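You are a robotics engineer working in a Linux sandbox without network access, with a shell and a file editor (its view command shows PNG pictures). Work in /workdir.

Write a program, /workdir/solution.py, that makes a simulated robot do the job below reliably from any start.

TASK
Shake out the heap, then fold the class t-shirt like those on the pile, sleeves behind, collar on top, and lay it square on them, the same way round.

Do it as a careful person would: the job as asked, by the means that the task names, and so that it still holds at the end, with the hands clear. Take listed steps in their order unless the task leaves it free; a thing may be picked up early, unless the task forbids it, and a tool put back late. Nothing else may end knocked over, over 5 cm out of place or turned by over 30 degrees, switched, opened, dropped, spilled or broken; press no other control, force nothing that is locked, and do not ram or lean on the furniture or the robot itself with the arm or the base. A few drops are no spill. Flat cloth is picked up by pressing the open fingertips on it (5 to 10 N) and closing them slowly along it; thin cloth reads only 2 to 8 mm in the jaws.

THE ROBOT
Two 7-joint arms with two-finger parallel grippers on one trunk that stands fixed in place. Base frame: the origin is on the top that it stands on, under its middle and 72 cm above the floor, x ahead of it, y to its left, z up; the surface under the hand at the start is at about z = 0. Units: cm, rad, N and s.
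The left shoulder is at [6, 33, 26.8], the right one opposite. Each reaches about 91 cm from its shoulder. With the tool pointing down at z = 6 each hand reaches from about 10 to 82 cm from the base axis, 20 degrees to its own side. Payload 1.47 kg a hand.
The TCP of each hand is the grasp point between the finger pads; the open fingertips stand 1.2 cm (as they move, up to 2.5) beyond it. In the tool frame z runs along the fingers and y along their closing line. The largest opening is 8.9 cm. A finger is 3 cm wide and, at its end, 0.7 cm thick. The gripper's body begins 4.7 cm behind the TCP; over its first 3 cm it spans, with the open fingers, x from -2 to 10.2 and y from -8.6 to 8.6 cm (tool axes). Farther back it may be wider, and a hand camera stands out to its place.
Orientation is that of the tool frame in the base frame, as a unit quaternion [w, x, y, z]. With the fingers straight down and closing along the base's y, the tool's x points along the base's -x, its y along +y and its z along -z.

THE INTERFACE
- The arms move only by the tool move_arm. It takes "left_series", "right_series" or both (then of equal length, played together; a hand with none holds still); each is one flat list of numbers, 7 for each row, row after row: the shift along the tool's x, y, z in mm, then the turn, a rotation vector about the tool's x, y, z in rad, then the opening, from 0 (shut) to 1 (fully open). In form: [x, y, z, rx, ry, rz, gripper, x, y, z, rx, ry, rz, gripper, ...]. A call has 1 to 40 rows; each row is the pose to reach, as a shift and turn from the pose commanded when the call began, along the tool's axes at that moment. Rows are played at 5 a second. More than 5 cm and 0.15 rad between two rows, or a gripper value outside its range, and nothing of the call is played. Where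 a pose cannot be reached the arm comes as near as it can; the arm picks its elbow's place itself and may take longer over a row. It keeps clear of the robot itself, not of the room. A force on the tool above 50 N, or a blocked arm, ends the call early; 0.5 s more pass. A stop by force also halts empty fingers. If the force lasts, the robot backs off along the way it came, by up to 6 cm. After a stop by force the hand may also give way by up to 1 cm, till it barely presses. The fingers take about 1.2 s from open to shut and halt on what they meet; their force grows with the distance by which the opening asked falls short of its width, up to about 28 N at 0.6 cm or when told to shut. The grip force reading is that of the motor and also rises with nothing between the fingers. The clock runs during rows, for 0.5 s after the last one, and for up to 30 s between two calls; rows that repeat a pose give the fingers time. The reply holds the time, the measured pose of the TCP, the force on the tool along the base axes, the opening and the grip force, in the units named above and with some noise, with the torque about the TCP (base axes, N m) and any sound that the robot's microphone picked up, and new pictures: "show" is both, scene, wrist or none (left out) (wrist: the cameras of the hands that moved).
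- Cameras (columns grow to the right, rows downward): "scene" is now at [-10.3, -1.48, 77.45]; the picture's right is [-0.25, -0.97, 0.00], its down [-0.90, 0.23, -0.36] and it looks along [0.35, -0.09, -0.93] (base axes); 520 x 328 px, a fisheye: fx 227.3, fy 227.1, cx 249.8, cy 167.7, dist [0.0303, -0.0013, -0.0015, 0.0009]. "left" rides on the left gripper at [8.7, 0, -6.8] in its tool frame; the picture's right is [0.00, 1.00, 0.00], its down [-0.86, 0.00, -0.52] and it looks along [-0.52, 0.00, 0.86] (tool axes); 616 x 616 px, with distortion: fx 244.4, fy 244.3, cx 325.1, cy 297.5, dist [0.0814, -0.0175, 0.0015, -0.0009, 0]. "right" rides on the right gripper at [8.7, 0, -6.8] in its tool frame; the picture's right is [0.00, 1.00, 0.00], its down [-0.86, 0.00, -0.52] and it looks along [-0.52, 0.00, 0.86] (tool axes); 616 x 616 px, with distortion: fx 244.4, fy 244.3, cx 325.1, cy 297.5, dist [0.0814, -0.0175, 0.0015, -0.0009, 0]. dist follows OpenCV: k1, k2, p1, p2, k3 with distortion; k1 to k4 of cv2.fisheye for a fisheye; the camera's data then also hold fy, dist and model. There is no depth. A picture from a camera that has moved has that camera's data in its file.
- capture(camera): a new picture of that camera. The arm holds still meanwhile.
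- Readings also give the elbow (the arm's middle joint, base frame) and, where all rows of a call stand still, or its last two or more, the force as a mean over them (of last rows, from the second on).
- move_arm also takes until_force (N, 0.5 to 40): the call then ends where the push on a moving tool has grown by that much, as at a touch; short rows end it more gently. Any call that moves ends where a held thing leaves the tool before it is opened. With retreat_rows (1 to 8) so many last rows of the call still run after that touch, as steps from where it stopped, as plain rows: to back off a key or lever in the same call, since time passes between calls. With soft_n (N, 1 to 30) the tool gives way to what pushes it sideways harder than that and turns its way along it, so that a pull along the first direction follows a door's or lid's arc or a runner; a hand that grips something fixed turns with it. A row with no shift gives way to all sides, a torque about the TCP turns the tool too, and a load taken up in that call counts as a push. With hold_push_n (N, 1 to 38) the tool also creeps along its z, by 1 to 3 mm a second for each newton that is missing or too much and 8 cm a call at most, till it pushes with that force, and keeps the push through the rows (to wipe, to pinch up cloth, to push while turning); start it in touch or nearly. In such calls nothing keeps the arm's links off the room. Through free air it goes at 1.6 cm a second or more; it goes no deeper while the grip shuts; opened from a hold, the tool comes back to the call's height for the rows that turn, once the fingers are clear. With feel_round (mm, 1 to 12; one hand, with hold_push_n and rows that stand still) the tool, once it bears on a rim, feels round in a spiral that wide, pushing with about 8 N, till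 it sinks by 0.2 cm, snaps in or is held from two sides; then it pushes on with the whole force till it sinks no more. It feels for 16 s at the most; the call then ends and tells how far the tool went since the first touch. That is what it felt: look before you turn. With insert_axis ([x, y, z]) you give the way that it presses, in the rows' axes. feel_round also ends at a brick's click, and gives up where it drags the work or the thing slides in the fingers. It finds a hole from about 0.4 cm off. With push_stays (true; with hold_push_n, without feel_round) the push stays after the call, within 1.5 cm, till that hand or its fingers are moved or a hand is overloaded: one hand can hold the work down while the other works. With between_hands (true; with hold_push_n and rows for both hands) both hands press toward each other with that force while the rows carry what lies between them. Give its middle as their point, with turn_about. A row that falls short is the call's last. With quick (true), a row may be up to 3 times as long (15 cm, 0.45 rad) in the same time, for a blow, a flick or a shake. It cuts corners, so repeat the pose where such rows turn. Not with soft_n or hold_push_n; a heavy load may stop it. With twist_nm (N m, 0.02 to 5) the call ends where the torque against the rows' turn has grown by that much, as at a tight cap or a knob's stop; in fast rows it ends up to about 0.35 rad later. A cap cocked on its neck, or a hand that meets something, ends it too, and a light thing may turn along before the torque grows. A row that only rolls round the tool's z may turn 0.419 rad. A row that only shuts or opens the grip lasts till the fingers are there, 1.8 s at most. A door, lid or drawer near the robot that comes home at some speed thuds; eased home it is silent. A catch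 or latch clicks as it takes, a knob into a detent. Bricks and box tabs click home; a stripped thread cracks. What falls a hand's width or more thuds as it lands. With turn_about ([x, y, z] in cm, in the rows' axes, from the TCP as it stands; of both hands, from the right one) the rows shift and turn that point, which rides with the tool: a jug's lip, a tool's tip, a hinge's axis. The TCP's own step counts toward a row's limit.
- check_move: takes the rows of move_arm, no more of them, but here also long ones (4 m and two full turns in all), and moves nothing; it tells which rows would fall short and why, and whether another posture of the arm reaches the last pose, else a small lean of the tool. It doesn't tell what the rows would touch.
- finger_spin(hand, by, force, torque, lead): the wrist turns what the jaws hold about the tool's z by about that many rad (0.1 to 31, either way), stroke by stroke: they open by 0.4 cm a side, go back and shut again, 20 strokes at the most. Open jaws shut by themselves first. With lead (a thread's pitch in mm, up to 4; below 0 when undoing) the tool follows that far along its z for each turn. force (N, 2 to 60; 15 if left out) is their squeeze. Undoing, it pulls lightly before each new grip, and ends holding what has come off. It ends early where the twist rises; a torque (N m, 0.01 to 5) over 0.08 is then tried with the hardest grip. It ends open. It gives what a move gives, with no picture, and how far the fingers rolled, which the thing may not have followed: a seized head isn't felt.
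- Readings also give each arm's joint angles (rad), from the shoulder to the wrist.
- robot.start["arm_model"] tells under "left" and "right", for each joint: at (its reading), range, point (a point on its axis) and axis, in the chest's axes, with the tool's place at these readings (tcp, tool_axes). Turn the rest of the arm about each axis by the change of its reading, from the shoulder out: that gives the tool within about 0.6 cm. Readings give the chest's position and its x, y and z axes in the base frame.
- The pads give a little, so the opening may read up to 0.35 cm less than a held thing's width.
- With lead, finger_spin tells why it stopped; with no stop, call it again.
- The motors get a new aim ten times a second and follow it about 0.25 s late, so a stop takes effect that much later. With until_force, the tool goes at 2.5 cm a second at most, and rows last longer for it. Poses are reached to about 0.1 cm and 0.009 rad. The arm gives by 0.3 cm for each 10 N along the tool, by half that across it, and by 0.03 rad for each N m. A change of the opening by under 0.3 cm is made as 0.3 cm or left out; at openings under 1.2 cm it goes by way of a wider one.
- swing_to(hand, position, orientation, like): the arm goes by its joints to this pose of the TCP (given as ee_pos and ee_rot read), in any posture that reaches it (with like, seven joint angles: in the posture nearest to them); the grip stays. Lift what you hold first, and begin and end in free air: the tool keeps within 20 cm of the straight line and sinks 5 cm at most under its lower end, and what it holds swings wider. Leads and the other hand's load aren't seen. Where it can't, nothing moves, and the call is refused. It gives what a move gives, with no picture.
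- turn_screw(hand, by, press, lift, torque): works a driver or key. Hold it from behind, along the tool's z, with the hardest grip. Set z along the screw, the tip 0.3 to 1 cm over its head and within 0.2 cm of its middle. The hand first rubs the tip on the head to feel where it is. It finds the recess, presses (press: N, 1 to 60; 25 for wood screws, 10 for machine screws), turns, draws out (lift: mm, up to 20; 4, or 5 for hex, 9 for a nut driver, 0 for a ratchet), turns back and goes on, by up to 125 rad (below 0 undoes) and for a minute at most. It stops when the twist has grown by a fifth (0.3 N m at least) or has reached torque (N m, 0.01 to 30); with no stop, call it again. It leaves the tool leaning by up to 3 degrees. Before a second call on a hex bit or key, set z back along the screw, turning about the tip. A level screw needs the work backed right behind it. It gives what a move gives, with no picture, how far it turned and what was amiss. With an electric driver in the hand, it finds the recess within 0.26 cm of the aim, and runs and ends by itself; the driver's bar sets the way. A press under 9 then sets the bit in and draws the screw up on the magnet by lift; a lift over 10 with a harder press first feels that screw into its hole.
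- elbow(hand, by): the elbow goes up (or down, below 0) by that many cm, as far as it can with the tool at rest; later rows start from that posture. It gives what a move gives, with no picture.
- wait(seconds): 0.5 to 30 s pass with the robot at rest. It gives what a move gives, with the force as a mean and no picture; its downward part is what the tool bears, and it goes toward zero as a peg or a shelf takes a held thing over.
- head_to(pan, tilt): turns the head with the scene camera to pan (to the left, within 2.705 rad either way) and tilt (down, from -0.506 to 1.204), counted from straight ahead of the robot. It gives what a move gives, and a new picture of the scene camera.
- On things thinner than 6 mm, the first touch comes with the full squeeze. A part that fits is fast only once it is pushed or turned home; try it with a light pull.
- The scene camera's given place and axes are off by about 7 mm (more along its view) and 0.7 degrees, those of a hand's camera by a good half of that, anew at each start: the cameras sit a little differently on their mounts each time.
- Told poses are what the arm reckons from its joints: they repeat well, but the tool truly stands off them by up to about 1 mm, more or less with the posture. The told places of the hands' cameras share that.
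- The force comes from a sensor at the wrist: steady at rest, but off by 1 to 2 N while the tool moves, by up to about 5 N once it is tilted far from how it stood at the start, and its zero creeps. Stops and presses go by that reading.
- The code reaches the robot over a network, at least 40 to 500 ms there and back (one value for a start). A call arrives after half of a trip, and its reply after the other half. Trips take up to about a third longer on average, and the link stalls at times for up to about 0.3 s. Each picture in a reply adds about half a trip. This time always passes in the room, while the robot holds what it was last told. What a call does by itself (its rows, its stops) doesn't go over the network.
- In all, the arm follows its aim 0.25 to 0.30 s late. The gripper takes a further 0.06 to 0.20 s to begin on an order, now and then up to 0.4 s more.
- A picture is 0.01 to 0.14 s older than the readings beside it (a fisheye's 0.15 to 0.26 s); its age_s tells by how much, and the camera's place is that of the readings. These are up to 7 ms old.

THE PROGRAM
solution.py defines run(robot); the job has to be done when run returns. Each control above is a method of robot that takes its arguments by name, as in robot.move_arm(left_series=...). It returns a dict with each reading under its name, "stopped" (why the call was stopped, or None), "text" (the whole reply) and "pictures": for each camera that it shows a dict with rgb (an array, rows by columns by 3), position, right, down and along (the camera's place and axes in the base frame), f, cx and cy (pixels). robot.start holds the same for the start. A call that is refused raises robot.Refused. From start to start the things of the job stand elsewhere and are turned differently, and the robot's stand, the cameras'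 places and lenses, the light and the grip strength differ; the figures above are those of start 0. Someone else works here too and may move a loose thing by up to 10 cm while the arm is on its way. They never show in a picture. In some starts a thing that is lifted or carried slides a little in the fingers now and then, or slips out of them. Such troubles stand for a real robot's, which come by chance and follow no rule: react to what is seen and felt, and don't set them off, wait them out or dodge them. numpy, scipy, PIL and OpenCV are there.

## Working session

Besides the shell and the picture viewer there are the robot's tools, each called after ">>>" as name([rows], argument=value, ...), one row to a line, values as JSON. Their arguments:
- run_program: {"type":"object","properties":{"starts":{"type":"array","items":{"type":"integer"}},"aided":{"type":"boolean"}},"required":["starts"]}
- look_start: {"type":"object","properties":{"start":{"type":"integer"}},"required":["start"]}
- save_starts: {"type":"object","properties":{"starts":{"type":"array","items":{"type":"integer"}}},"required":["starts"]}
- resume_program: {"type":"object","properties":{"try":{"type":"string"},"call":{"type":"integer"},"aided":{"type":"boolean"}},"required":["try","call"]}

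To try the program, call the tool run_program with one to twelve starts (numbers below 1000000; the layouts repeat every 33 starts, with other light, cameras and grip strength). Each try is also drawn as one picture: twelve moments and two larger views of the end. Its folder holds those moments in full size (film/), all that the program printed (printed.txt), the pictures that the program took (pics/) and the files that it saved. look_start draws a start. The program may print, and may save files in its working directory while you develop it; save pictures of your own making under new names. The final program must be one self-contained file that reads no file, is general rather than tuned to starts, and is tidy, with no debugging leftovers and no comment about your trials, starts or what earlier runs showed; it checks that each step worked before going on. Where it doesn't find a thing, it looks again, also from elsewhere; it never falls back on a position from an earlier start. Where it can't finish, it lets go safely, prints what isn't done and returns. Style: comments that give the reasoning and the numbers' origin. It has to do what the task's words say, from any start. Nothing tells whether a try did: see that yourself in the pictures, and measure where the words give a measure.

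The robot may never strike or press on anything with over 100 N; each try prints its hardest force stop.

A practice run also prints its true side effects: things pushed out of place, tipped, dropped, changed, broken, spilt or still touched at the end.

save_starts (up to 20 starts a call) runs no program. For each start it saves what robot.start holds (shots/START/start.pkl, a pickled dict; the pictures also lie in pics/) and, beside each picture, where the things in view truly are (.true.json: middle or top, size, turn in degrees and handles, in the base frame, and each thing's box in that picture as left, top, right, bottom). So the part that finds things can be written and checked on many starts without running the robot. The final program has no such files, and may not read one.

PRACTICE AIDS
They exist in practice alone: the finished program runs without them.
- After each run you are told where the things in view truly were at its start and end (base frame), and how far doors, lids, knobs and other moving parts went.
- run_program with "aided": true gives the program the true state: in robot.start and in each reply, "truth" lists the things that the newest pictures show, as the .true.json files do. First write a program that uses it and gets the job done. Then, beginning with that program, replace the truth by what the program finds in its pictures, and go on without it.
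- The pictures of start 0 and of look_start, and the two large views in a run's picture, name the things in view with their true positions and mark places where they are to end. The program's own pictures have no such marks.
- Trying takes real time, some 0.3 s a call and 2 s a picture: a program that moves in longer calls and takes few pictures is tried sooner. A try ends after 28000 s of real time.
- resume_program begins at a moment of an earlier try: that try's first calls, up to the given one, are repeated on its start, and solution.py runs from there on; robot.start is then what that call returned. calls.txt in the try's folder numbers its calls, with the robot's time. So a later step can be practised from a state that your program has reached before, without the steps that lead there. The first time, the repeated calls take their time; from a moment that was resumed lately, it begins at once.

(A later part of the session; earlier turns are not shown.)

```bash
cd /workdir; cat src/c_room.py
```

```text
# ---------------------------------------------------------------- the robot's bulk

# From the arm model: shoulder to elbow, elbow to wrist, and the wrist's offset from the hand's axis.
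UPPER_ARM, FOREARM, WRIST_OFFSET = 29.8, 35.1, 7.6
# Balls (tool axes, radius) that cover the fingers, the gripper's body, the camera and the flange.
HAND_BALLS = np.array([[0, 0, -1, 2.6], [0, 4.6, -7.5, 3.4], [0, -4.6, -7.5, 3.4], [7.5, 0, -7.5, 3.6], [0, 3, -13, 4.2],
                       [0, -3, -13, 4.2], [5, 0, -12, 3.4], [0, 0, -19, 5.0], [0, 0, -24.7, 5.2]])
# The head stands on a post, a bar along x some 10 cm up, and a thin mast that leans back.
MAST_LINE = np.poly1d([-0.22, 1.5])  # its x at a height
MAST_BALLS = np.array([[0, 0, 3, 4.8]] + [[x, 0, 9.5, 3.3] for x in (-8.5, -4, 0, 4.6)]
                      + [[MAST_LINE(z), 0, z, 2.4] for z in range(14, 72, 4)] + [[-16, 0, 79, 9]])
POST_RADIUS, PEDESTAL_RADIUS = 4.3, 6.5
# An elbow that is swivelled by this angle takes the arm's balls, from the wrist on, so far to the side.
SWIVEL, LAID_BACK = 0.9, np.array([6, 9.5, 13, 17, 21, 14])
# Parts of an arm's balls: the hand, all that swings about, the part round the shoulder, the pedestal.
ON_HAND, SWINGING, ON_BASE, ON_PEDESTAL = slice(0, 9), slice(0, 15), slice(15, None), slice(-3, None)


def wrist(hand, q):
    """The wrist's middle: it lies beside the hand's axis, toward the shoulder."""
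    end, down = flange(q), fingers(q)
    outward = at_height(along(bearing(hand, end)), 0)
    return end - WRIST_OFFSET * unit(outward - down * np.sum(outward * down, -1, keepdims=True))


def elbow_up(hand, place):
    """The upper arm's slope and the elbow's inner angle, with the elbow up and the wrist at a place."""
    off = place - SHOULDER[hand]
    span = np.linalg.norm(off, axis=-1) + 1e-9
    bend = np.arccos(np.clip((UPPER_ARM ** 2 + span ** 2 - FOREARM ** 2) / (2 * UPPER_ARM * span), -1, 1))
    inner = np.arccos(np.clip((UPPER_ARM ** 2 + FOREARM ** 2 - span ** 2) / (2 * UPPER_ARM * FOREARM), -1, 1))
    return np.arcsin(off[..., 2] / span) + bend, inner


def posture(hand, q, swivel=0.0):
    """Both sets of joint angles for a pose, roughly, and the elbow's height; the constants are the links' cranks.

    swivel turns the elbow about the line from shoulder to wrist: above zero to the back when the arm points inward.
    """
    joint, angle = wrist(hand, q), -SIDES[hand] * bearing(hand, flange(q))  # the left arm reads as a mirrored right one
    slope, inner = elbow_up(hand, joint)
    turned = Rotation.from_rotvec(-swivel * unit(joint - SHOULDER[hand]) * [1, -SIDES[hand], 1])
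    upper, third = (turned.apply(at_height(along(angle) * np.cos(rise), np.sin(rise))) for rise in (slope, slope + 0.177))
    fourth, bend = turned.apply(at_height(left_of(along(angle)), 0)), np.pi - inner + 0.4
    pitch = np.pi / 2 - bend + slope + 0.177 - q[LEAN] @ along(bearing(hand, flange(q)))
    sets = []
    for sign in (1, -1):
        second = at_height(left_of(unit(sign * third[:2])), 0)
        sets.append([heading(sign * third), sign * np.arccos(third[2]), np.arctan2(np.cross(third, second) @ fourth, second @ fourth),
                     bend, swivel, pitch, SIDES[hand] * roll(hand, q) - 0.7 * swivel])
    return np.array(sets), SHOULDER[hand][2] + UPPER_ARM * upper[2]


def arm_balls(hand, q):
    """Balls (x, y, z, radius) over an arm with its elbow up."""
    (tcp, axes), shoulder, joint = tool_frame(q), SHOULDER[hand], wrist(hand, q)
    outward, slope = along(bearing(hand, joint)), elbow_up(hand, joint)[0]
    elbow = shoulder + UPPER_ARM * at_height(outward * np.cos(slope)[..., None], np.sin(slope))
    aside = at_height(left_of(outward), 0)
    links = [joint + (elbow - joint) * t for t in (0, 0.25, 0.5, 0.75, 1)] + [elbow + (shoulder - elbow) / 3]
    # The shoulder's housing bulges to the sides.
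    links += [shoulder + (elbow - shoulder) * t + aside * b for t, b in ((1 / 3, 5), (1 / 3, -5), (0, 3.5), (0, -3.5))]
    links += [np.broadcast_to(at_height(shoulder, z), tcp.shape) for z in (17, 9, 2)]
    radii = np.r_[HAND_BALLS[:, 3], 5.5, 5.5, 6, 6, 7, 7, [7.5] * 4, [PEDESTAL_RADIUS] * 3]
    middles = np.concatenate([tcp[..., None, :] + HAND_BALLS[:, :3] @ np.swapaxes(axes, -1, -2), np.stack(links, -2)], -2)
    return np.concatenate([middles, np.broadcast_to(radii[:, None], middles.shape[:-1] + (1,))], -1).astype(np.float32)


def gap(balls, others):
    """The least distance between two sets of balls."""
    a, b = balls[..., :3], np.swapaxes(others[..., :3], -1, -2).astype(np.float32)
    squares = np.sum(a * a, -1, keepdims=True) + np.sum(b * b, -2, keepdims=True) - 2 * (a @ b)
    return ((np.sqrt(np.abs(squares)) - others[..., None, :, 3].astype(np.float32)).min(-1) - balls[..., 3]).min(-1)


def past_mast(hand, q, balls, shifts=0.0):
    """The gap between the mast and an arm, which keeps 3.8 cm more to its sides than its balls tell."""
    back = -SIDES[hand] * left_of(along(bearing(hand, flange(q))))[..., None, :] @ np.eye(2, 4)
    arm = balls[..., ON_HAND.stop:SWINGING.stop, :]
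    sides = [arm + np.reshape(shifts + bulge, (-1, 1)) * back for bulge in (3.8, -3.8)]
    return gap(np.concatenate(sides, -2).astype(np.float32), MAST_BALLS)


def reaching(hand, q):
    """The poses with the fingers swung outward where the upright hand would not get that far."""
    lack = np.linalg.norm(wrist(hand, q) - SHOULDER[hand], axis=-1) - (UPPER_ARM + FOREARM - 6)
    tilt = np.clip(lack / 20, 0, np.interp(q[..., Z], [1, 10], [0.25, 0.7]))  # 1 rad gains about 20 cm
    return changed(q, lean=q[..., LEAN] + tilt[..., None] * along(bearing(hand, q)))


# ---------------------------------------------------------------- the table

def is_cloth(colours):
    """The shirts are teal, with far less red than green; wood, robot and print have more."""
    return colours[..., 0] < -0.25


class Table:
    """The table's top as a rectangle, and which of its sides have something higher beside them."""

    OVERHANG = 3.0  # a counter's slab may stand out over the table by about 2 cm

    def __init__(self, views):
        """views: (picture of the head camera, balls of the robot as it stood)."""
        grid = Grid((0, 0), 110, 1.0)
        points = at_height(grid.xy, 0)
        # The robot stands on the table, so the strips beside its mast show the table's colour.
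        sample = (np.abs(grid.xy[..., 0]) < 12) & (np.abs(np.abs(grid.xy[..., 1]) - 15) < 6)
        wood, shown, bright = (np.zeros(sample.shape) for _ in range(3))
        for pic, balls in views:
            colours, seen = log_colours(pic, points)
            seen &= ~behind(pic["position"], points, balls) & ~ndimage.binary_dilation(is_cloth(colours), iterations=3)
            if np.count_nonzero(sample & seen) < 30:
                continue
            off = colours - np.median(colours[sample & seen], 0)
            wood += seen & np.all(np.abs(off) < [0.07, 0.1, 0.45], -1)
            bright += seen & (off[..., 2] > -0.2)
            shown += seen
        known = shown > 0
        labels, _ = ndimage.label(ndimage.binary_opening(wood > 0.4 * shown, np.ones((3, 3))))
        places, is_top = grid.xy[known], (np.isin(labels, labels[sample]) & (labels > 0))[known]
        angle = max(np.arange(0, np.pi / 2, 0.05), key=lambda a: self.fit(places[::5], is_top[::5], a)[0])
        angle = max(angle + np.arange(-0.04, 0.045, 0.008), key=lambda a: self.fit(places, is_top, a)[0])
        self.normals = along(angle + np.arange(4) * np.pi / 2)
        self.limits = self.fit(places, is_top, angle)[1]
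        self.walls = []
        beyond = places @ self.normals.T - self.limits
        for side in range(4):
            abreast, out = np.delete(beyond, side, 1).max(1) < -3, beyond[:, side]
            # Floor and cupboard fronts are dark. A higher top is bright, and from the head it
            # appears some 15 cm farther out than it stands.
            band = abreast & (out > 12) & (out < 30)
            if band.any() and np.mean(bright[known][band] > 0) > 0.7:
                self.walls.append(side)
                # Only a narrow dark gap parts it from the table, and its colour may be much the same.
                for back in np.arange(-10, 0, 0.5):
                    strip = abreast & (np.abs(out - back) < 0.5)
                    if np.count_nonzero(strip) > 15 and is_top[strip].mean() < 0.55:
                        self.limits[side] += back
                        break

    @staticmethod
    def fit(places, is_top, angle):
        """The sides, one after the other, go where they take in most table and least else."""
        out = places @ along(angle + np.arange(4) * np.pi / 2).T
        votes, limits = np.where(is_top, 1.0, -1.0), np.full(4, 28.0)
        for side in list(range(4)) * 2:
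            inside = np.all(np.delete(out - limits, side, 1) < 0, 1)
            sums = np.cumsum(np.histogram(out[inside, side], np.arange(0, 150, 0.5), weights=votes[inside])[0])
            limits[side] = 0.5 * (np.argmax(sums) + 1)
        return votes[np.all(out < limits, 1)].sum(), limits

    def inside(self, xy):
        """Distance to the nearest edge, below zero off the table."""
        return (self.limits - np.asarray(xy)[..., :2] @ self.normals.T).min(-1)

    def onto(self, xy):
        """The nearest place where the fingertips still stand on the table."""
        return xy - np.maximum(xy @ self.normals.T - self.limits + 2, 0) @ self.normals

    def from_walls(self, xy):
        distances = self.limits - self.OVERHANG - np.asarray(xy)[..., :2] @ self.normals.T
        return distances[..., self.walls].min(-1, initial=99.0)


# ---------------------------------------------------------------- finding room

class Frame:
    """A place and heading on the table, or arrays of them; local points are (ahead, to the left, up)."""

    def __init__(self, origin, angle):
        self.origin, self.angle = np.asarray(origin, float)[..., :2], np.asarray(angle, float)

    def __getitem__(self, which):
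        return Frame(self.origin[which], self.angle[which])

    def place(self, local):
        local = np.asarray(local, float)
        spread = (...,) + (None,) * (local.ndim - 1) + (slice(None),)
        ahead = along(self.angle)[spread]
        xy = self.origin[spread] + ahead * local[..., :1] + left_of(ahead) * local[..., 1:2]
        return xy if local.shape[-1] == 2 else at_height(xy, local[..., 2])

    def local(self, xy):
        off, ahead = np.asarray(xy, float)[..., :2] - self.origin, along(self.angle)
        return np.stack([off @ ahead, off @ left_of(ahead)], -1)

    def ways(self, local):
        """The hands' local ways in the base frame."""
        turned = Frame(0 * self.origin, self.angle)
        return {h: facing(h, pose(self.place(way[:, TIP]), way[:, TURN] + self.angle[..., None],
                                  turned.place(way[:, LEAN]), way[:, OPENING])) for h, way in local.items()}


class Pile:
    """The top of the pile; its frame lies in the middle and heads toward the collar."""

    def __init__(self, frame, length, width, height):
        self.frame, self.length, self.width, self.height = frame, length, width, height

    def outside(self, xy):
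        """Distance from the pile's outline, below zero over the pile."""
        off = np.abs(self.frame.local(xy)) - [self.length / 2, self.width / 2]
        return np.linalg.norm(np.maximum(off, 0), axis=-1) + np.minimum(off.max(-1), 0)

    def hides(self, eye, points):
        """Which points lie under or behind the pile, seen from the eye; its lower shirts may stand out 1 cm."""
        rays = (eye - points) / (eye[2] - points[..., 2:])
        return np.any([self.outside(points + rays * np.maximum(z - points[..., 2:], 0)) < 1.2
                       for z in np.linspace(0, self.height, 4)], 0)


class Room:
    """Margins in cm: above zero, a hand or a piece of cloth has room where it is to go."""

    def __init__(self, table):
        self.table, self.pile = table, None

    def for_arm(self, hand, q, balls, folded):
        radius, bottom = balls[..., 3], balls[..., 2] - balls[..., 3]
        # Over a wall the edge is free from 22 cm up; farther in, things may stand up to 42 cm.
        wall = self.table.from_walls(balls) - radius + np.interp(bottom, [20, 24, 34, 40, 44], [0, 10, 15, 16, 60])
        below = bottom
        if self.pile:
            beside, above = np.maximum(self.pile.outside(balls), 0), np.maximum(balls[..., 2] - self.pile.height, 0)
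            below = np.minimum(below, np.hypot(beside, above) - radius)
        joint = wrist(hand, q)
        span, inward = np.linalg.norm(joint - SHOULDER[hand], axis=-1), -SIDES[hand] * bearing(hand, joint)
        # With the wrist behind the mast, the elbow can be laid back to get round it, which turns the last joint
        # on by 0.6 rad; it is better not to need that.
        mast = np.arctan2(SHOULDER["left"][1], MAST_LINE(joint[..., 2]) - SHOULDER[hand][0])
        laid_back = np.minimum.reduce([past_mast(hand, q, balls, LAID_BACK), 70 * (inward - mast) - 3,
                                       20 * (2.3 + SIDES[hand] * roll(hand, q)), np.minimum(-10 - flange(q)[..., 0], 1.5)])
        return [wall[..., SWINGING].min(-1), below[..., 1:ON_HAND.stop].min(-1),
                gap(balls[..., ON_HAND, :], MAST_BALLS) - 0.7, np.maximum(past_mast(hand, q, balls), laid_back),
                gap(balls[..., ON_HAND, :], balls[..., ON_BASE.start + 2:, :]) + 1,
                np.minimum(UPPER_ARM + FOREARM - 2.5 - span, span - folded),  # 2.5 cm short of a stretched arm
                30 * np.minimum(3.5 - inward, 1.6 + inward),  # the first joint ends at 3.05 rad, the third helps it on
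                20 * (2.85 - np.abs(roll(hand, q))),  # the last joint's range
                20 * (1.2 - np.linalg.norm(q[..., LEAN], axis=-1))]

    def for_arms(self, ways, folded=13.7):
        """The margins of each kind, along the last axis; a hand that is left out counts as parked.

        folded: how near the wrist gets to the shoulder before the arm, with its elbow up, meets itself.
        """
        balls = {h: arm_balls(h, way) for h, way in ways.items()}
        margins = [margin for h, way in ways.items() for margin in self.for_arm(h, way, balls[h], folded)]
        for h in ways:
            parked = np.array([[*SHOULDER[OTHER[h]][:2], z, r] for z, r in ((5, 7), (16, 7), (27, 11), (37, 12))])
            margins.append(gap(balls[h][..., SWINGING, :], balls.get(OTHER[h], parked)) - 1.5)  # move_arm's own distance
        return np.stack(np.broadcast_arrays(*margins), -1)

    def for_sliding(self, xy):
        """Cloth that is pushed along flat keeps on the table and off the walls, the robot's feet and the pile."""
        gaps = np.minimum.reduce([self.table.from_walls(xy) + Table.OVERHANG - 1, self.pile.outside(xy) - 0.5,
                                  np.linalg.norm(xy, axis=-1) - POST_RADIUS]
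                                 + [np.linalg.norm(xy - SHOULDER[h][:2], axis=-1) - PEDESTAL_RADIUS for h in HANDS])
        # Brushing past does no harm, but what it is pushed against crumples it.
        return 1.5 + np.minimum(np.minimum(gaps, 4 * gaps), self.table.inside(xy) + 2)

    def for_hanging(self, xy):
        """Hanging cloth also meets the bar under the mast, and it swings."""
        from_bar = np.hypot(xy[..., 0] - np.clip(xy[..., 0], -7.5, 3.5), xy[..., 1]) - 4.5
        margins = [self.table.from_walls(xy) + Table.OVERHANG - 1, self.pile.outside(xy) - 4,
                   np.minimum(from_bar, 4 * from_bar)]  # the bar is narrow, but cloth cannot pass through it
        return np.minimum.reduce(margins + [np.linalg.norm(xy - SHOULDER[h][:2], axis=-1) - 7 for h in HANDS])

    def for_laying(self, xy):
        on_table = self.table.inside(xy) + 2
        return np.minimum(self.for_hanging(xy), np.minimum(on_table, 3 * on_table) - 1)

    def for_stage(self, frames, options):
        """The best margin among options, each {hand: local way}."""
        return np.max([self.for_arms({h: reaching(h, way) for h, way in frames.ways(option).items()}).min((-1, -2))
                       for option in options], 0)

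    def best_frame(self, fit, heart, stages, middle, within, cost, enough=4.0):
        """Where a piece of work has most room at least cost; its local point heart lies near middle.

        fit gives the cloth's margin for frames; each stage is a list of options for the hands.
        """
        def rate(frames):
            penalty, margin = cost(frames), np.minimum(fit(frames), enough)
            for count, options in zip([1000] + [300] * len(stages), stages):
                keep = np.argsort(penalty - margin, kind="stable")[:count]
                frames, penalty = frames[keep], penalty[keep]
                margin = np.minimum(margin[keep], self.for_stage(frames, options))
            order = np.argsort(penalty - margin, kind="stable")
            return frames[order], margin[order]

        def spread(middles, angles, shifts, turns):
            off = np.stack(np.meshgrid(shifts, shifts, turns, indexing="ij"), -1).reshape(-1, 3)
            angles = (angles[:, None] + off[:, 2]).ravel()
            return Frame((middles[:, None] + off[:, :2]).reshape(-1, 2) - Frame((0, 0), angles).place(heart), angles)

        frames, _ = rate(spread(np.array([middle[:2]], float), np.zeros(1),
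                                np.arange(-within, within + 1, 4.0), np.arange(0, 2 * np.pi, np.pi / 12)))
        frames, margin = rate(spread(frames[:8].place(heart), frames.angle[:8], [-1.4, 0, 1.4], [-0.1, -0.05, 0, 0.05, 0.1]))
        return frames[0], float(margin[0])


def ease(ways, margins, give, enough):
    """Bends the hands' ways smoothly till they have enough room; returns them and the price of the bending.

    give: for each pose, the shift and rise (cm), the turn, and the lean toward the camera's side and
    across it (rad) that are each worth 1 cm of room.
    """
    seed = np.array(list(ways.values()))
    count, ahead = seed.shape[1], along(seed[..., TURN])
    shift, rise, turn, pitch, side = np.broadcast_to(give, (count, 5)).T[..., None]
    kinds = [pose(shift * [1, 0, 0]), pose(shift * [0, 1, 0]), pose(rise * UP), pose(turn=turn[:, 0]),
             pose(lean=pitch * ahead), pose(lean=side * left_of(ahead))]
    moves = np.array([kind * only[:, None, None] for kind in kinds if kind.any() for only in np.eye(len(ways))])
    knots = min(count, 8)
    bumps = np.exp(-(np.linspace(0, knots - 1, count)[:, None] - np.arange(knots)) ** 2)

    def bent(amounts):
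        return seed + np.einsum("mhsd,sm->hsd", moves, bumps @ amounts.reshape(knots, -1))

    def lack(plans):
        return np.maximum(enough - margins(dict(zip(ways, np.moveaxis(plans, -3, 0)))), 0)

    def slopes(amounts):
        # A pose's room depends on that pose alone, so one trial for each kind of move serves all poses.
        lacks = lack(bent(amounts) + 0.03 * np.r_[0 * moves[:1], moves])
        by_knot = np.einsum("msg,sk->sgkm", (lacks[1:] - lacks[0]) / 0.03, bumps)
        return np.vstack([by_knot.reshape(-1, len(amounts)), np.eye(len(amounts))])

    amounts = optimize.least_squares(lambda a: np.r_[lack(bent(a)).ravel(), a], np.zeros(knots * len(moves)),
                                     slopes, max_nfev=14, ftol=0.02).x
    return dict(zip(ways, bent(amounts))), float(np.sum(amounts ** 2) / knots)
```

```bash
cd /workdir; cat src/d_hands.py
```

```text
# ---------------------------------------------------------------- the hands at work

PINCH_SPAN = 3.0
# How readily a pose gives way (see ease): at a pinch both fingertips have to meet the cloth together.
AT_PINCH, WITH_CLOTH, IN_THE_AIR = (0, 0, 0.12, 0.15, 0.04), (0, 0, 0.3, 0.35, 0.3), (4, 4, 0.6, 0.3, 0.3)


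class Setback(Exception):
    """A step has not worked; the job goes on from what is then seen."""


def from_pinch(count):
    """The give of a way that begins with a pinch."""
    return np.array([AT_PINCH] + [WITH_CLOTH] * (count - 1))


def at_row(ways, rows):
    return {h: way[rows] for h, way in ways.items()}


def joined(*parts):
    return {h: np.vstack([part[h] for part in parts]) for h in parts[0]}


def crossed(ways):
    """Whether, seen from above, one arm passes over the other anywhere on these ways."""
    if len(ways) < 2:
        return False
    ends = {h: way[:, :2] for h, way in ways.items()}
    sides = [[np.sum(left_of(ends[h] - SHOULDER[h][:2]) * (p - ends[h]), -1) for p in (ends[OTHER[h]], SHOULDER[OTHER[h]][:2])]
             for h in HANDS]
    return bool(np.any(np.all(np.prod(sides, 1) < 0, 0)))


class Hands(Arms):
    def __init__(self, robot):
        super().__init__(robot)
        self.room, self.holding, self.elbow_set = None, set(), dict.fromkeys(HANDS, np.inf)
        self.ahead = {}  # the ways that the hands are to go with what they pinch
        self.setbacks, self.dice = 0, np.random.default_rng(0)

    def arrived(self, ways, within):
        return all(np.linalg.norm((self.where(h) - way[-1])[TIP]) < within for h, way in ways.items())

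    def move(self, ways, within=2.0, **options):
        """Like go, and makes sure that the hands arrived and still hold what they held."""
        ways = {h: np.vstack([self.where(h), way]) for h, way in ways.items()}
        nearest = 1
        for _ in range(2):
            self.set_elbows(at_row(ways, slice(nearest, None)))
            self.go(at_row(ways, slice(nearest, None)), **options)
            self.check_grips()
            stop = self.now["stopped"]
            if "until_force" in options or (not stop and self.arrived(ways, within)):
                return
            nearest = max(1, np.argmin(sum(np.linalg.norm((way - self.where(h))[:, TIP], axis=1) for h, way in ways.items())))
            # Where a joint was at its end, or cloth has dropped off an open finger, it can go on from there.
            if stop and "left the tool" not in stop:
                break
        self.go(at_row(ways, slice(nearest - 1, None, -1)))  # back to where there was room
        raise Setback(stop or "a hand falls short of where it is sent")

    def check_grips(self):
        lost = {h for h in self.holding if self.width(h) < 0.08}  # one layer reads 0.2 cm
        self.holding -= lost
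        if lost:
            raise Setback(f"the cloth is not in the {' and '.join(sorted(lost))} hand")

    def margins(self, ways):
        return self.room.for_arms({**{h: self.where(h) for h in self.holding}, **ways})

    def choose(self, options, costs=0.0, give=WITH_CLOTH, enough=2.0, tries=4, margins=None):
        """Of options, each {hand: way}, the one with most room for least cost, eased where it needs it.

        Returns its number, its ways and its room.
        """
        def rate(ways):
            rooms = np.minimum(margins(ways).min(-1), enough)
            return rooms.min() + rooms.mean(), rooms.min()

        margins = margins or self.margins
        rolled = [sum(abs(way[0, TURN] - self.where(h)[TURN]) for h, way in option.items()) for option in options]
        costs = np.add(costs, 0.1 * np.array(rolled)) + [2.5 * crossed(option) for option in options]
        # A step that has failed should not be tried in just the same way for ever.
        costs += self.dice.uniform(0, np.clip(0.4 * (self.setbacks - 1), 0, 1.5), len(options))
        scores, rooms = np.transpose([rate(option) for option in options])
        k = np.argmax(scores - costs)
        best = (scores[k] - costs[k], k, options[k], rooms[k])
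        # Easing wins back most of the room that an option lacks, so its cost counts for more.
        for k in np.argsort(costs - 0.3 * scores)[:tries]:
            if 2 * enough - costs[k] > best[0] + 0.5:
                ways, price = ease(options[k], margins, give, enough)
                score, room = rate(ways)
                if score - price - costs[k] > best[0]:
                    best = (score - price - costs[k], k, ways, room)
        return best[1:]

    def parked(self, hand):
        """Folded up beside its own shoulder, on the side where the hand is now."""
        angle = SIDES[hand] * (0.2 if abs(bearing(hand, flange(self.where(hand)))) < np.pi / 2 else -2.8)
        return pose(at_height(SHOULDER[hand][:2] + 24 * along(angle), 43), angle, opening=PINCH_SPAN)

    @staticmethod
    def route(hand, start, goal, height, level=0.0, tucked=None, passing=None):
        """Corners of a way up to height, across at level and down: poses with (bearing, radius) for (x, y).

        tucked is the radius, and passing the roll, at which the hand goes between its pedestal and the mast.
        """
        keys = np.array([start] * 4 + [goal] * 4)
        off = flange(keys)[:, :2] - SHOULDER[hand][:2]
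        keys[:, 0], keys[:, 1], keys[:, TURN] = bearing(hand, flange(keys)), np.linalg.norm(off, axis=1), roll(hand, keys)
        keys[1:7, Z] = np.maximum(keys[1:7, Z], height)
        keys[3:5, Z] = np.maximum(keys[3:5, Z], level)
        if tucked:
            # The mast leans back, so an arm that is to reach round it comes from farther behind.
            inward = -SIDES[hand] * keys[2:6, 0]
            keys[2:6, 0] = -SIDES[hand] * np.where((inward > 1.8) & (keys[2:6, 1] > 28), np.maximum(inward, 2.5), inward)
            keys[2:6, 1], keys[2:6, Z], keys[2:6, LEAN] = tucked, np.maximum(keys[2:6, Z], 29), 0
            keys[3:5, TURN] = keys[3:5, TURN] if passing is None else passing
        # The farther out, the lower the hand must be held.
        highest = np.sqrt(np.maximum(60 ** 2 - (keys[:, 1] - WRIST_OFFSET) ** 2, 150)) + 27 * (1 + fingers(keys)[:, 2])
        keys[1:7, Z] = np.minimum(keys[:, Z], highest)[1:7]
        return keys

    @staticmethod
    def rows_through(routes):
        """The routes as ways with about 5 cm or 0.3 rad from row to row."""
        keys = np.array(list(routes.values()))
        legs = np.diff(keys, axis=1)
        radius = np.maximum(keys[:, 1:, 1], keys[:, :-1, 1])
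        needs = [np.sqrt((legs[..., 0] * radius) ** 2 + legs[..., 1] ** 2 + legs[..., Z] ** 2) / 5, np.abs(legs[..., 0]) / 0.25,
                 np.abs(legs[..., 0] + legs[..., TURN]) / 0.3, np.linalg.norm(legs[..., LEAN], axis=-1) / 0.15]
        counts = np.ceil(np.max(needs, (0, 1)) - 0.02)
        times = np.concatenate([[0]] + [leg + np.arange(1, count + 1) / count for leg, count in enumerate(counts)] + [[7]])
        ways = {}
        for hand, route in routes.items():
            rows = resampled(route, times)
            angle, radius = rows[:, 0].copy(), rows[:, 1:2].copy()
            rows[:, :2] = 0
            rows[:, :2] = SHOULDER[hand][:2] + radius * along(angle) - flange(rows)[:, :2]
            ways[hand] = changed(rows, turn=rows[:, TURN] + angle)
        return ways

    def find_way(self, starts, goals, height):
        """The way with most room for the hands in goals, and how much less it has than it could."""
        still = {h: q for h, q in starts.items() if h not in goals}
        ends = self.room.for_arms({**still, **{h: np.array([starts[h], goals[h]]) for h in goals}}).min()
        enough, found = min(ends, 2.0), []  # no way has more room than its ends
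        tucks = [(hands, radius, passing) for hands in {*((h,) for h in goals), tuple(goals)}
                 for radius, passing in ((21.0, None), (18.0, None), (19.0, -np.pi / 2), (19.0, np.pi / 2))]
        for level, (hands, *tuck) in [(z, ((), None)) for z in (0, 21, 32, 42)] + [(z, t) for z in (29, 41) for t in sorted(tucks, key=str)]:
            ways = self.rows_through({h: self.route(h, starts[h], goals[h], height, level, *tuck * (h in hands)) for h in goals})
            margins = self.room.for_arms({**still, **ways}).min(-1)
            if margins.min() > enough - 0.5:
                return ways, 0.0
            found.append((np.sum(np.maximum(enough - margins, 0) ** 2), margins.min(), ways))
        best = max((entry[1:] for entry in found), key=lambda entry: entry[0])
        for _, _, seed in sorted(found, key=lambda entry: entry[0])[:3]:
            lows = np.array([way[:, Z] for way in seed.values()])
            count = lows.shape[1]
            # The ends stay where they are, a hand near the table goes straight up or down, and none sinks.
            from_ends = np.minimum(np.arange(count), count - 2 - np.arange(count))
            free = np.clip(from_ends / 3, 0, 1) * np.clip(lows.min(0) / 10, 0, 1)

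            def margins(ways):
                sunk = [way[..., Z] - np.minimum(low, height) + 2 for way, low in zip(ways.values(), lows)]
                return np.concatenate([self.room.for_arms({**still, **ways}), np.stack(sunk, -1)], -1)

            ways = ease(seed, margins, np.outer(free, IN_THE_AIR), 2.0)[0]
            best = max(best, (margins(ways).min(), ways), key=lambda entry: entry[0])
            if best[0] > enough - 1:
                break
        return best[1], enough - best[0]

    def travel(self, goals, height=9.0):
        """Takes hands to poses by a way that has room; an empty hand with nothing to do is parked."""
        goals = dict(goals)
        for idle in set(HANDS) - set(goals) - self.holding:
            if np.linalg.norm((self.parked(idle) - self.where(idle))[TIP]) > 1:
                goals[idle] = self.parked(idle)
        if all(np.linalg.norm((q - self.where(h))[[0, 1, TURN]] * [1, 1, 10]) < 2 for h, q in goals.items()):
            height = 0.0
        orders = [[goals]] if goals else [[]]
        if len(goals) == 2:
            # In turn; or one of them makes way for the other first.
            orders += [[{h: goals[h]}, {OTHER[h]: goals[OTHER[h]]}] for h in HANDS]
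            orders += [[{h: self.parked(h)}, {OTHER[h]: goals[OTHER[h]]}, {h: goals[h]}] for h in HANDS if h not in self.holding]
        best = (np.inf, [])
        for order in orders:
            places, lack, legs = {h: self.where(h) for h in HANDS}, 0.0, []
            for part in order:
                ways, short = self.find_way(places, part, height)
                places.update(part)
                lack = max(lack, short, -self.room.for_arms(places).min() * (part is not order[-1]))
                legs.append(ways)
                if lack > best[0]:
                    break
            best = min(best, (lack, legs), key=lambda entry: entry[0])
            if best[0] < 1.2:
                break
        if best[0] > 3.5:
            raise Setback("there is no room for the hands to pass")
        for ways in best[1]:
            self.follow(ways)

    def follow(self, ways):
        """Plays ways from their second row on, in parts of 0.9 rad round the arms' bases, so that they stay upright."""
        rounds = np.max([np.cumsum(np.abs(np.diff(bearing(h, flange(way))))) for h, way in ways.items()], 0)
        high = np.flatnonzero(np.min([way[:, Z] for way in ways.values()], 0) > 8)
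        stops = {*(np.flatnonzero(np.diff(rounds // 0.9)) + 1), len(rounds)}
        if len(high) and high[-1] > 0 and rounds[-1] % 0.9 > 0.4:
            stops.add(high[-1])
        first = 0
        for stop in sorted(stops):
            self.move({h: way[first + 1:stop + 1] for h, way in ways.items()}, step=8, quick=True)
            first = stop

    def set_elbow(self, hand, swivel):
        """Rows turn the third joint along with the first, till the elbow lies on its side; this puts it in place."""
        def aside():
            return -SIDES[hand] * (self.now[hand + "_elbow"] - SHOULDER[hand])[:2] @ left_of(along(bearing(hand, flange(q))))

        def joints():
            return np.array(self.now[hand + "_joint angles"])

        def swing(like):
            self.call("swing_to", hand=hand, position=self.now[hand + "_ee_pos"], orientation=self.now[hand + "_ee_rot"],
                      like=like.tolist())

        q, side = self.where(hand), np.sign(swivel)
        if np.abs(np.r_[joints(), swivel] - self.elbow_set[hand]).max() < 0.2:
            return
        try:
            if abs(aside()) > 7 if side == 0 else side * aside() < -4:
                self.call("elbow", hand=hand, by=30)
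            if side:
                # The elbow goes down on the side where it is, so a small swing first takes it over the top.
                if side * aside() < 2 and q[Z] > 7:
                    swing(min(posture(hand, q, 0.2 * side)[0], key=lambda like: np.abs(like - joints()).max()))
                drop = self.now[hand + "_elbow"][2] - posture(hand, q, swivel)[1]
                if side * aside() > 1 and drop > 2:
                    self.call("elbow", hand=hand, by=-drop)
            # A swing also takes joints back from their ends, but the tool strays by some cm on the way.
            elif q[Z] > 7 and np.linalg.norm((q - self.where(OTHER[hand]))[TIP]) > 24:
                upright = min(posture(hand, q)[0], key=lambda like: abs(like[2]))
                upright[0] = -SIDES[hand] * bearing(hand, flange(q))
                if np.abs(joints() - upright)[[0, 2, 4]].max() > 0.9:
                    swing(upright)
        except self.robot.Refused:
            pass  # the elbow is as near to its place as it gets there
        self.elbow_set[hand] = np.r_[joints(), swivel]

    def set_elbows(self, ways):
        """Upright, but laid back where these ways take the arm close round the mast."""
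        for hand, way in ways.items():
            way = np.vstack([self.where(hand), way, self.ahead.get(hand, way)])
            close = (past_mast(hand, way, arm_balls(hand, way)) < 1) & (flange(way)[:, 0] < -8)
            self.set_elbow(hand, SWIVEL * close.any())

    def touch_down(self, poses):
        """Sets the fingertips on the cloth: on the table its height is known, on the pile it is felt for."""
        unsure = max(q[Z] for q in poses.values()) > 2
        self.travel({h: q + pose((4 if unsure else 0.3) * UP) for h, q in poses.items()}, height=14 if unsure else 9)
        for hand in poses if unsure else ():
            self.move({hand: poses[hand] - pose(2.5 * UP)}, step=0.4, until_force=3)
        self.set_elbows(poses)

    def pinch(self, ways, span=PINCH_SPAN, inward=None, lifted=None):
        """At the ways' first poses, presses the open fingertips on the cloth with 7 N, closes them slowly and lifts it.

        A hand that comes up empty tries again, wider, and a little toward the place inward if there is one.
        """
        poses = at_row(ways, 0)
        for _ in range(3):
            self.ahead.update(ways)
            self.touch_down({h: changed(q, opening=span) for h, q in poses.items()})
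            openings = np.r_[span, span, np.arange(span - 0.7, 0.8, -0.7), 0]
            self.play({h: changed(self.where(h), opening=openings) for h in poses}, hold_push_n=7)
            self.holding |= set(poses)
            self.go({h: lifted[h] if lifted else self.where(h) + pose(3 * UP) for h in poses})
            empty = [h for h in poses if self.width(h) < 0.08]
            if not empty:
                return
            self.let_go(*empty, rise=1.0, span=span)
            poses = {h: poses[h] + (0 if inward is None else pose(at_height(1.5 * unit(inward - poses[h][:2]), 0))) for h in empty}
            span += 0.7
        raise Setback("the fingers do not get hold of the cloth")

    def stretch(self, ways):
        """Draws the hands apart to the ways' first poses; returns the ways, narrowed if the cloth got taut before.

        A pull of 4 N tells that, and is well below what tears it out of a pinch.
        """
        self.move(at_row(ways, 0), until_force=4)
        if self.now["stopped"]:
            wanted, got = ((poses["left"] - poses["right"])[..., TIP] for poses in (ways, {h: self.where(h) for h in HANDS}))
            inward = pose(unit(wanted) * (np.linalg.norm(wanted[0]) + 1.5 - np.linalg.norm(got)) / 2)
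            ways = {h: ways[h] - s * inward for h, s in SIDES.items()}
            self.move(at_row(ways, 0))
        return ways

    def let_go(self, *hands, rise=8.0, span=PINCH_SPAN):
        """Opens the fingers and draws them back along their length, or straight up where that has more room."""
        self.holding -= set(hands)
        self.ahead = {h: way for h, way in self.ahead.items() if h in self.holding}
        if hands:
            now = {h: changed(self.where(h), opening=span) for h in hands}
            options = [{h: np.array([q, q + pose(rise * (UP * upward - fingers(q) * (1 - upward)))]) for h, q in now.items()}
                       for upward in (0, 1)]
            self.move(self.choose(options, [0, 0.2], tries=0)[1])

    def shake(self, direction):
        """Three jerks of 7 cm to each side, each with a drop of 4 cm."""
        jerks = [at_height(7 * s * direction, -dip) for s, dip in ((1, 0), (-1, 4), (1, 0), (-1, 4), (1, 0), (0, 0), (0, 0))]
        self.play({h: self.where(h) + pose(jerks) for h in self.holding}, quick=True)
        self.check_grips()
```

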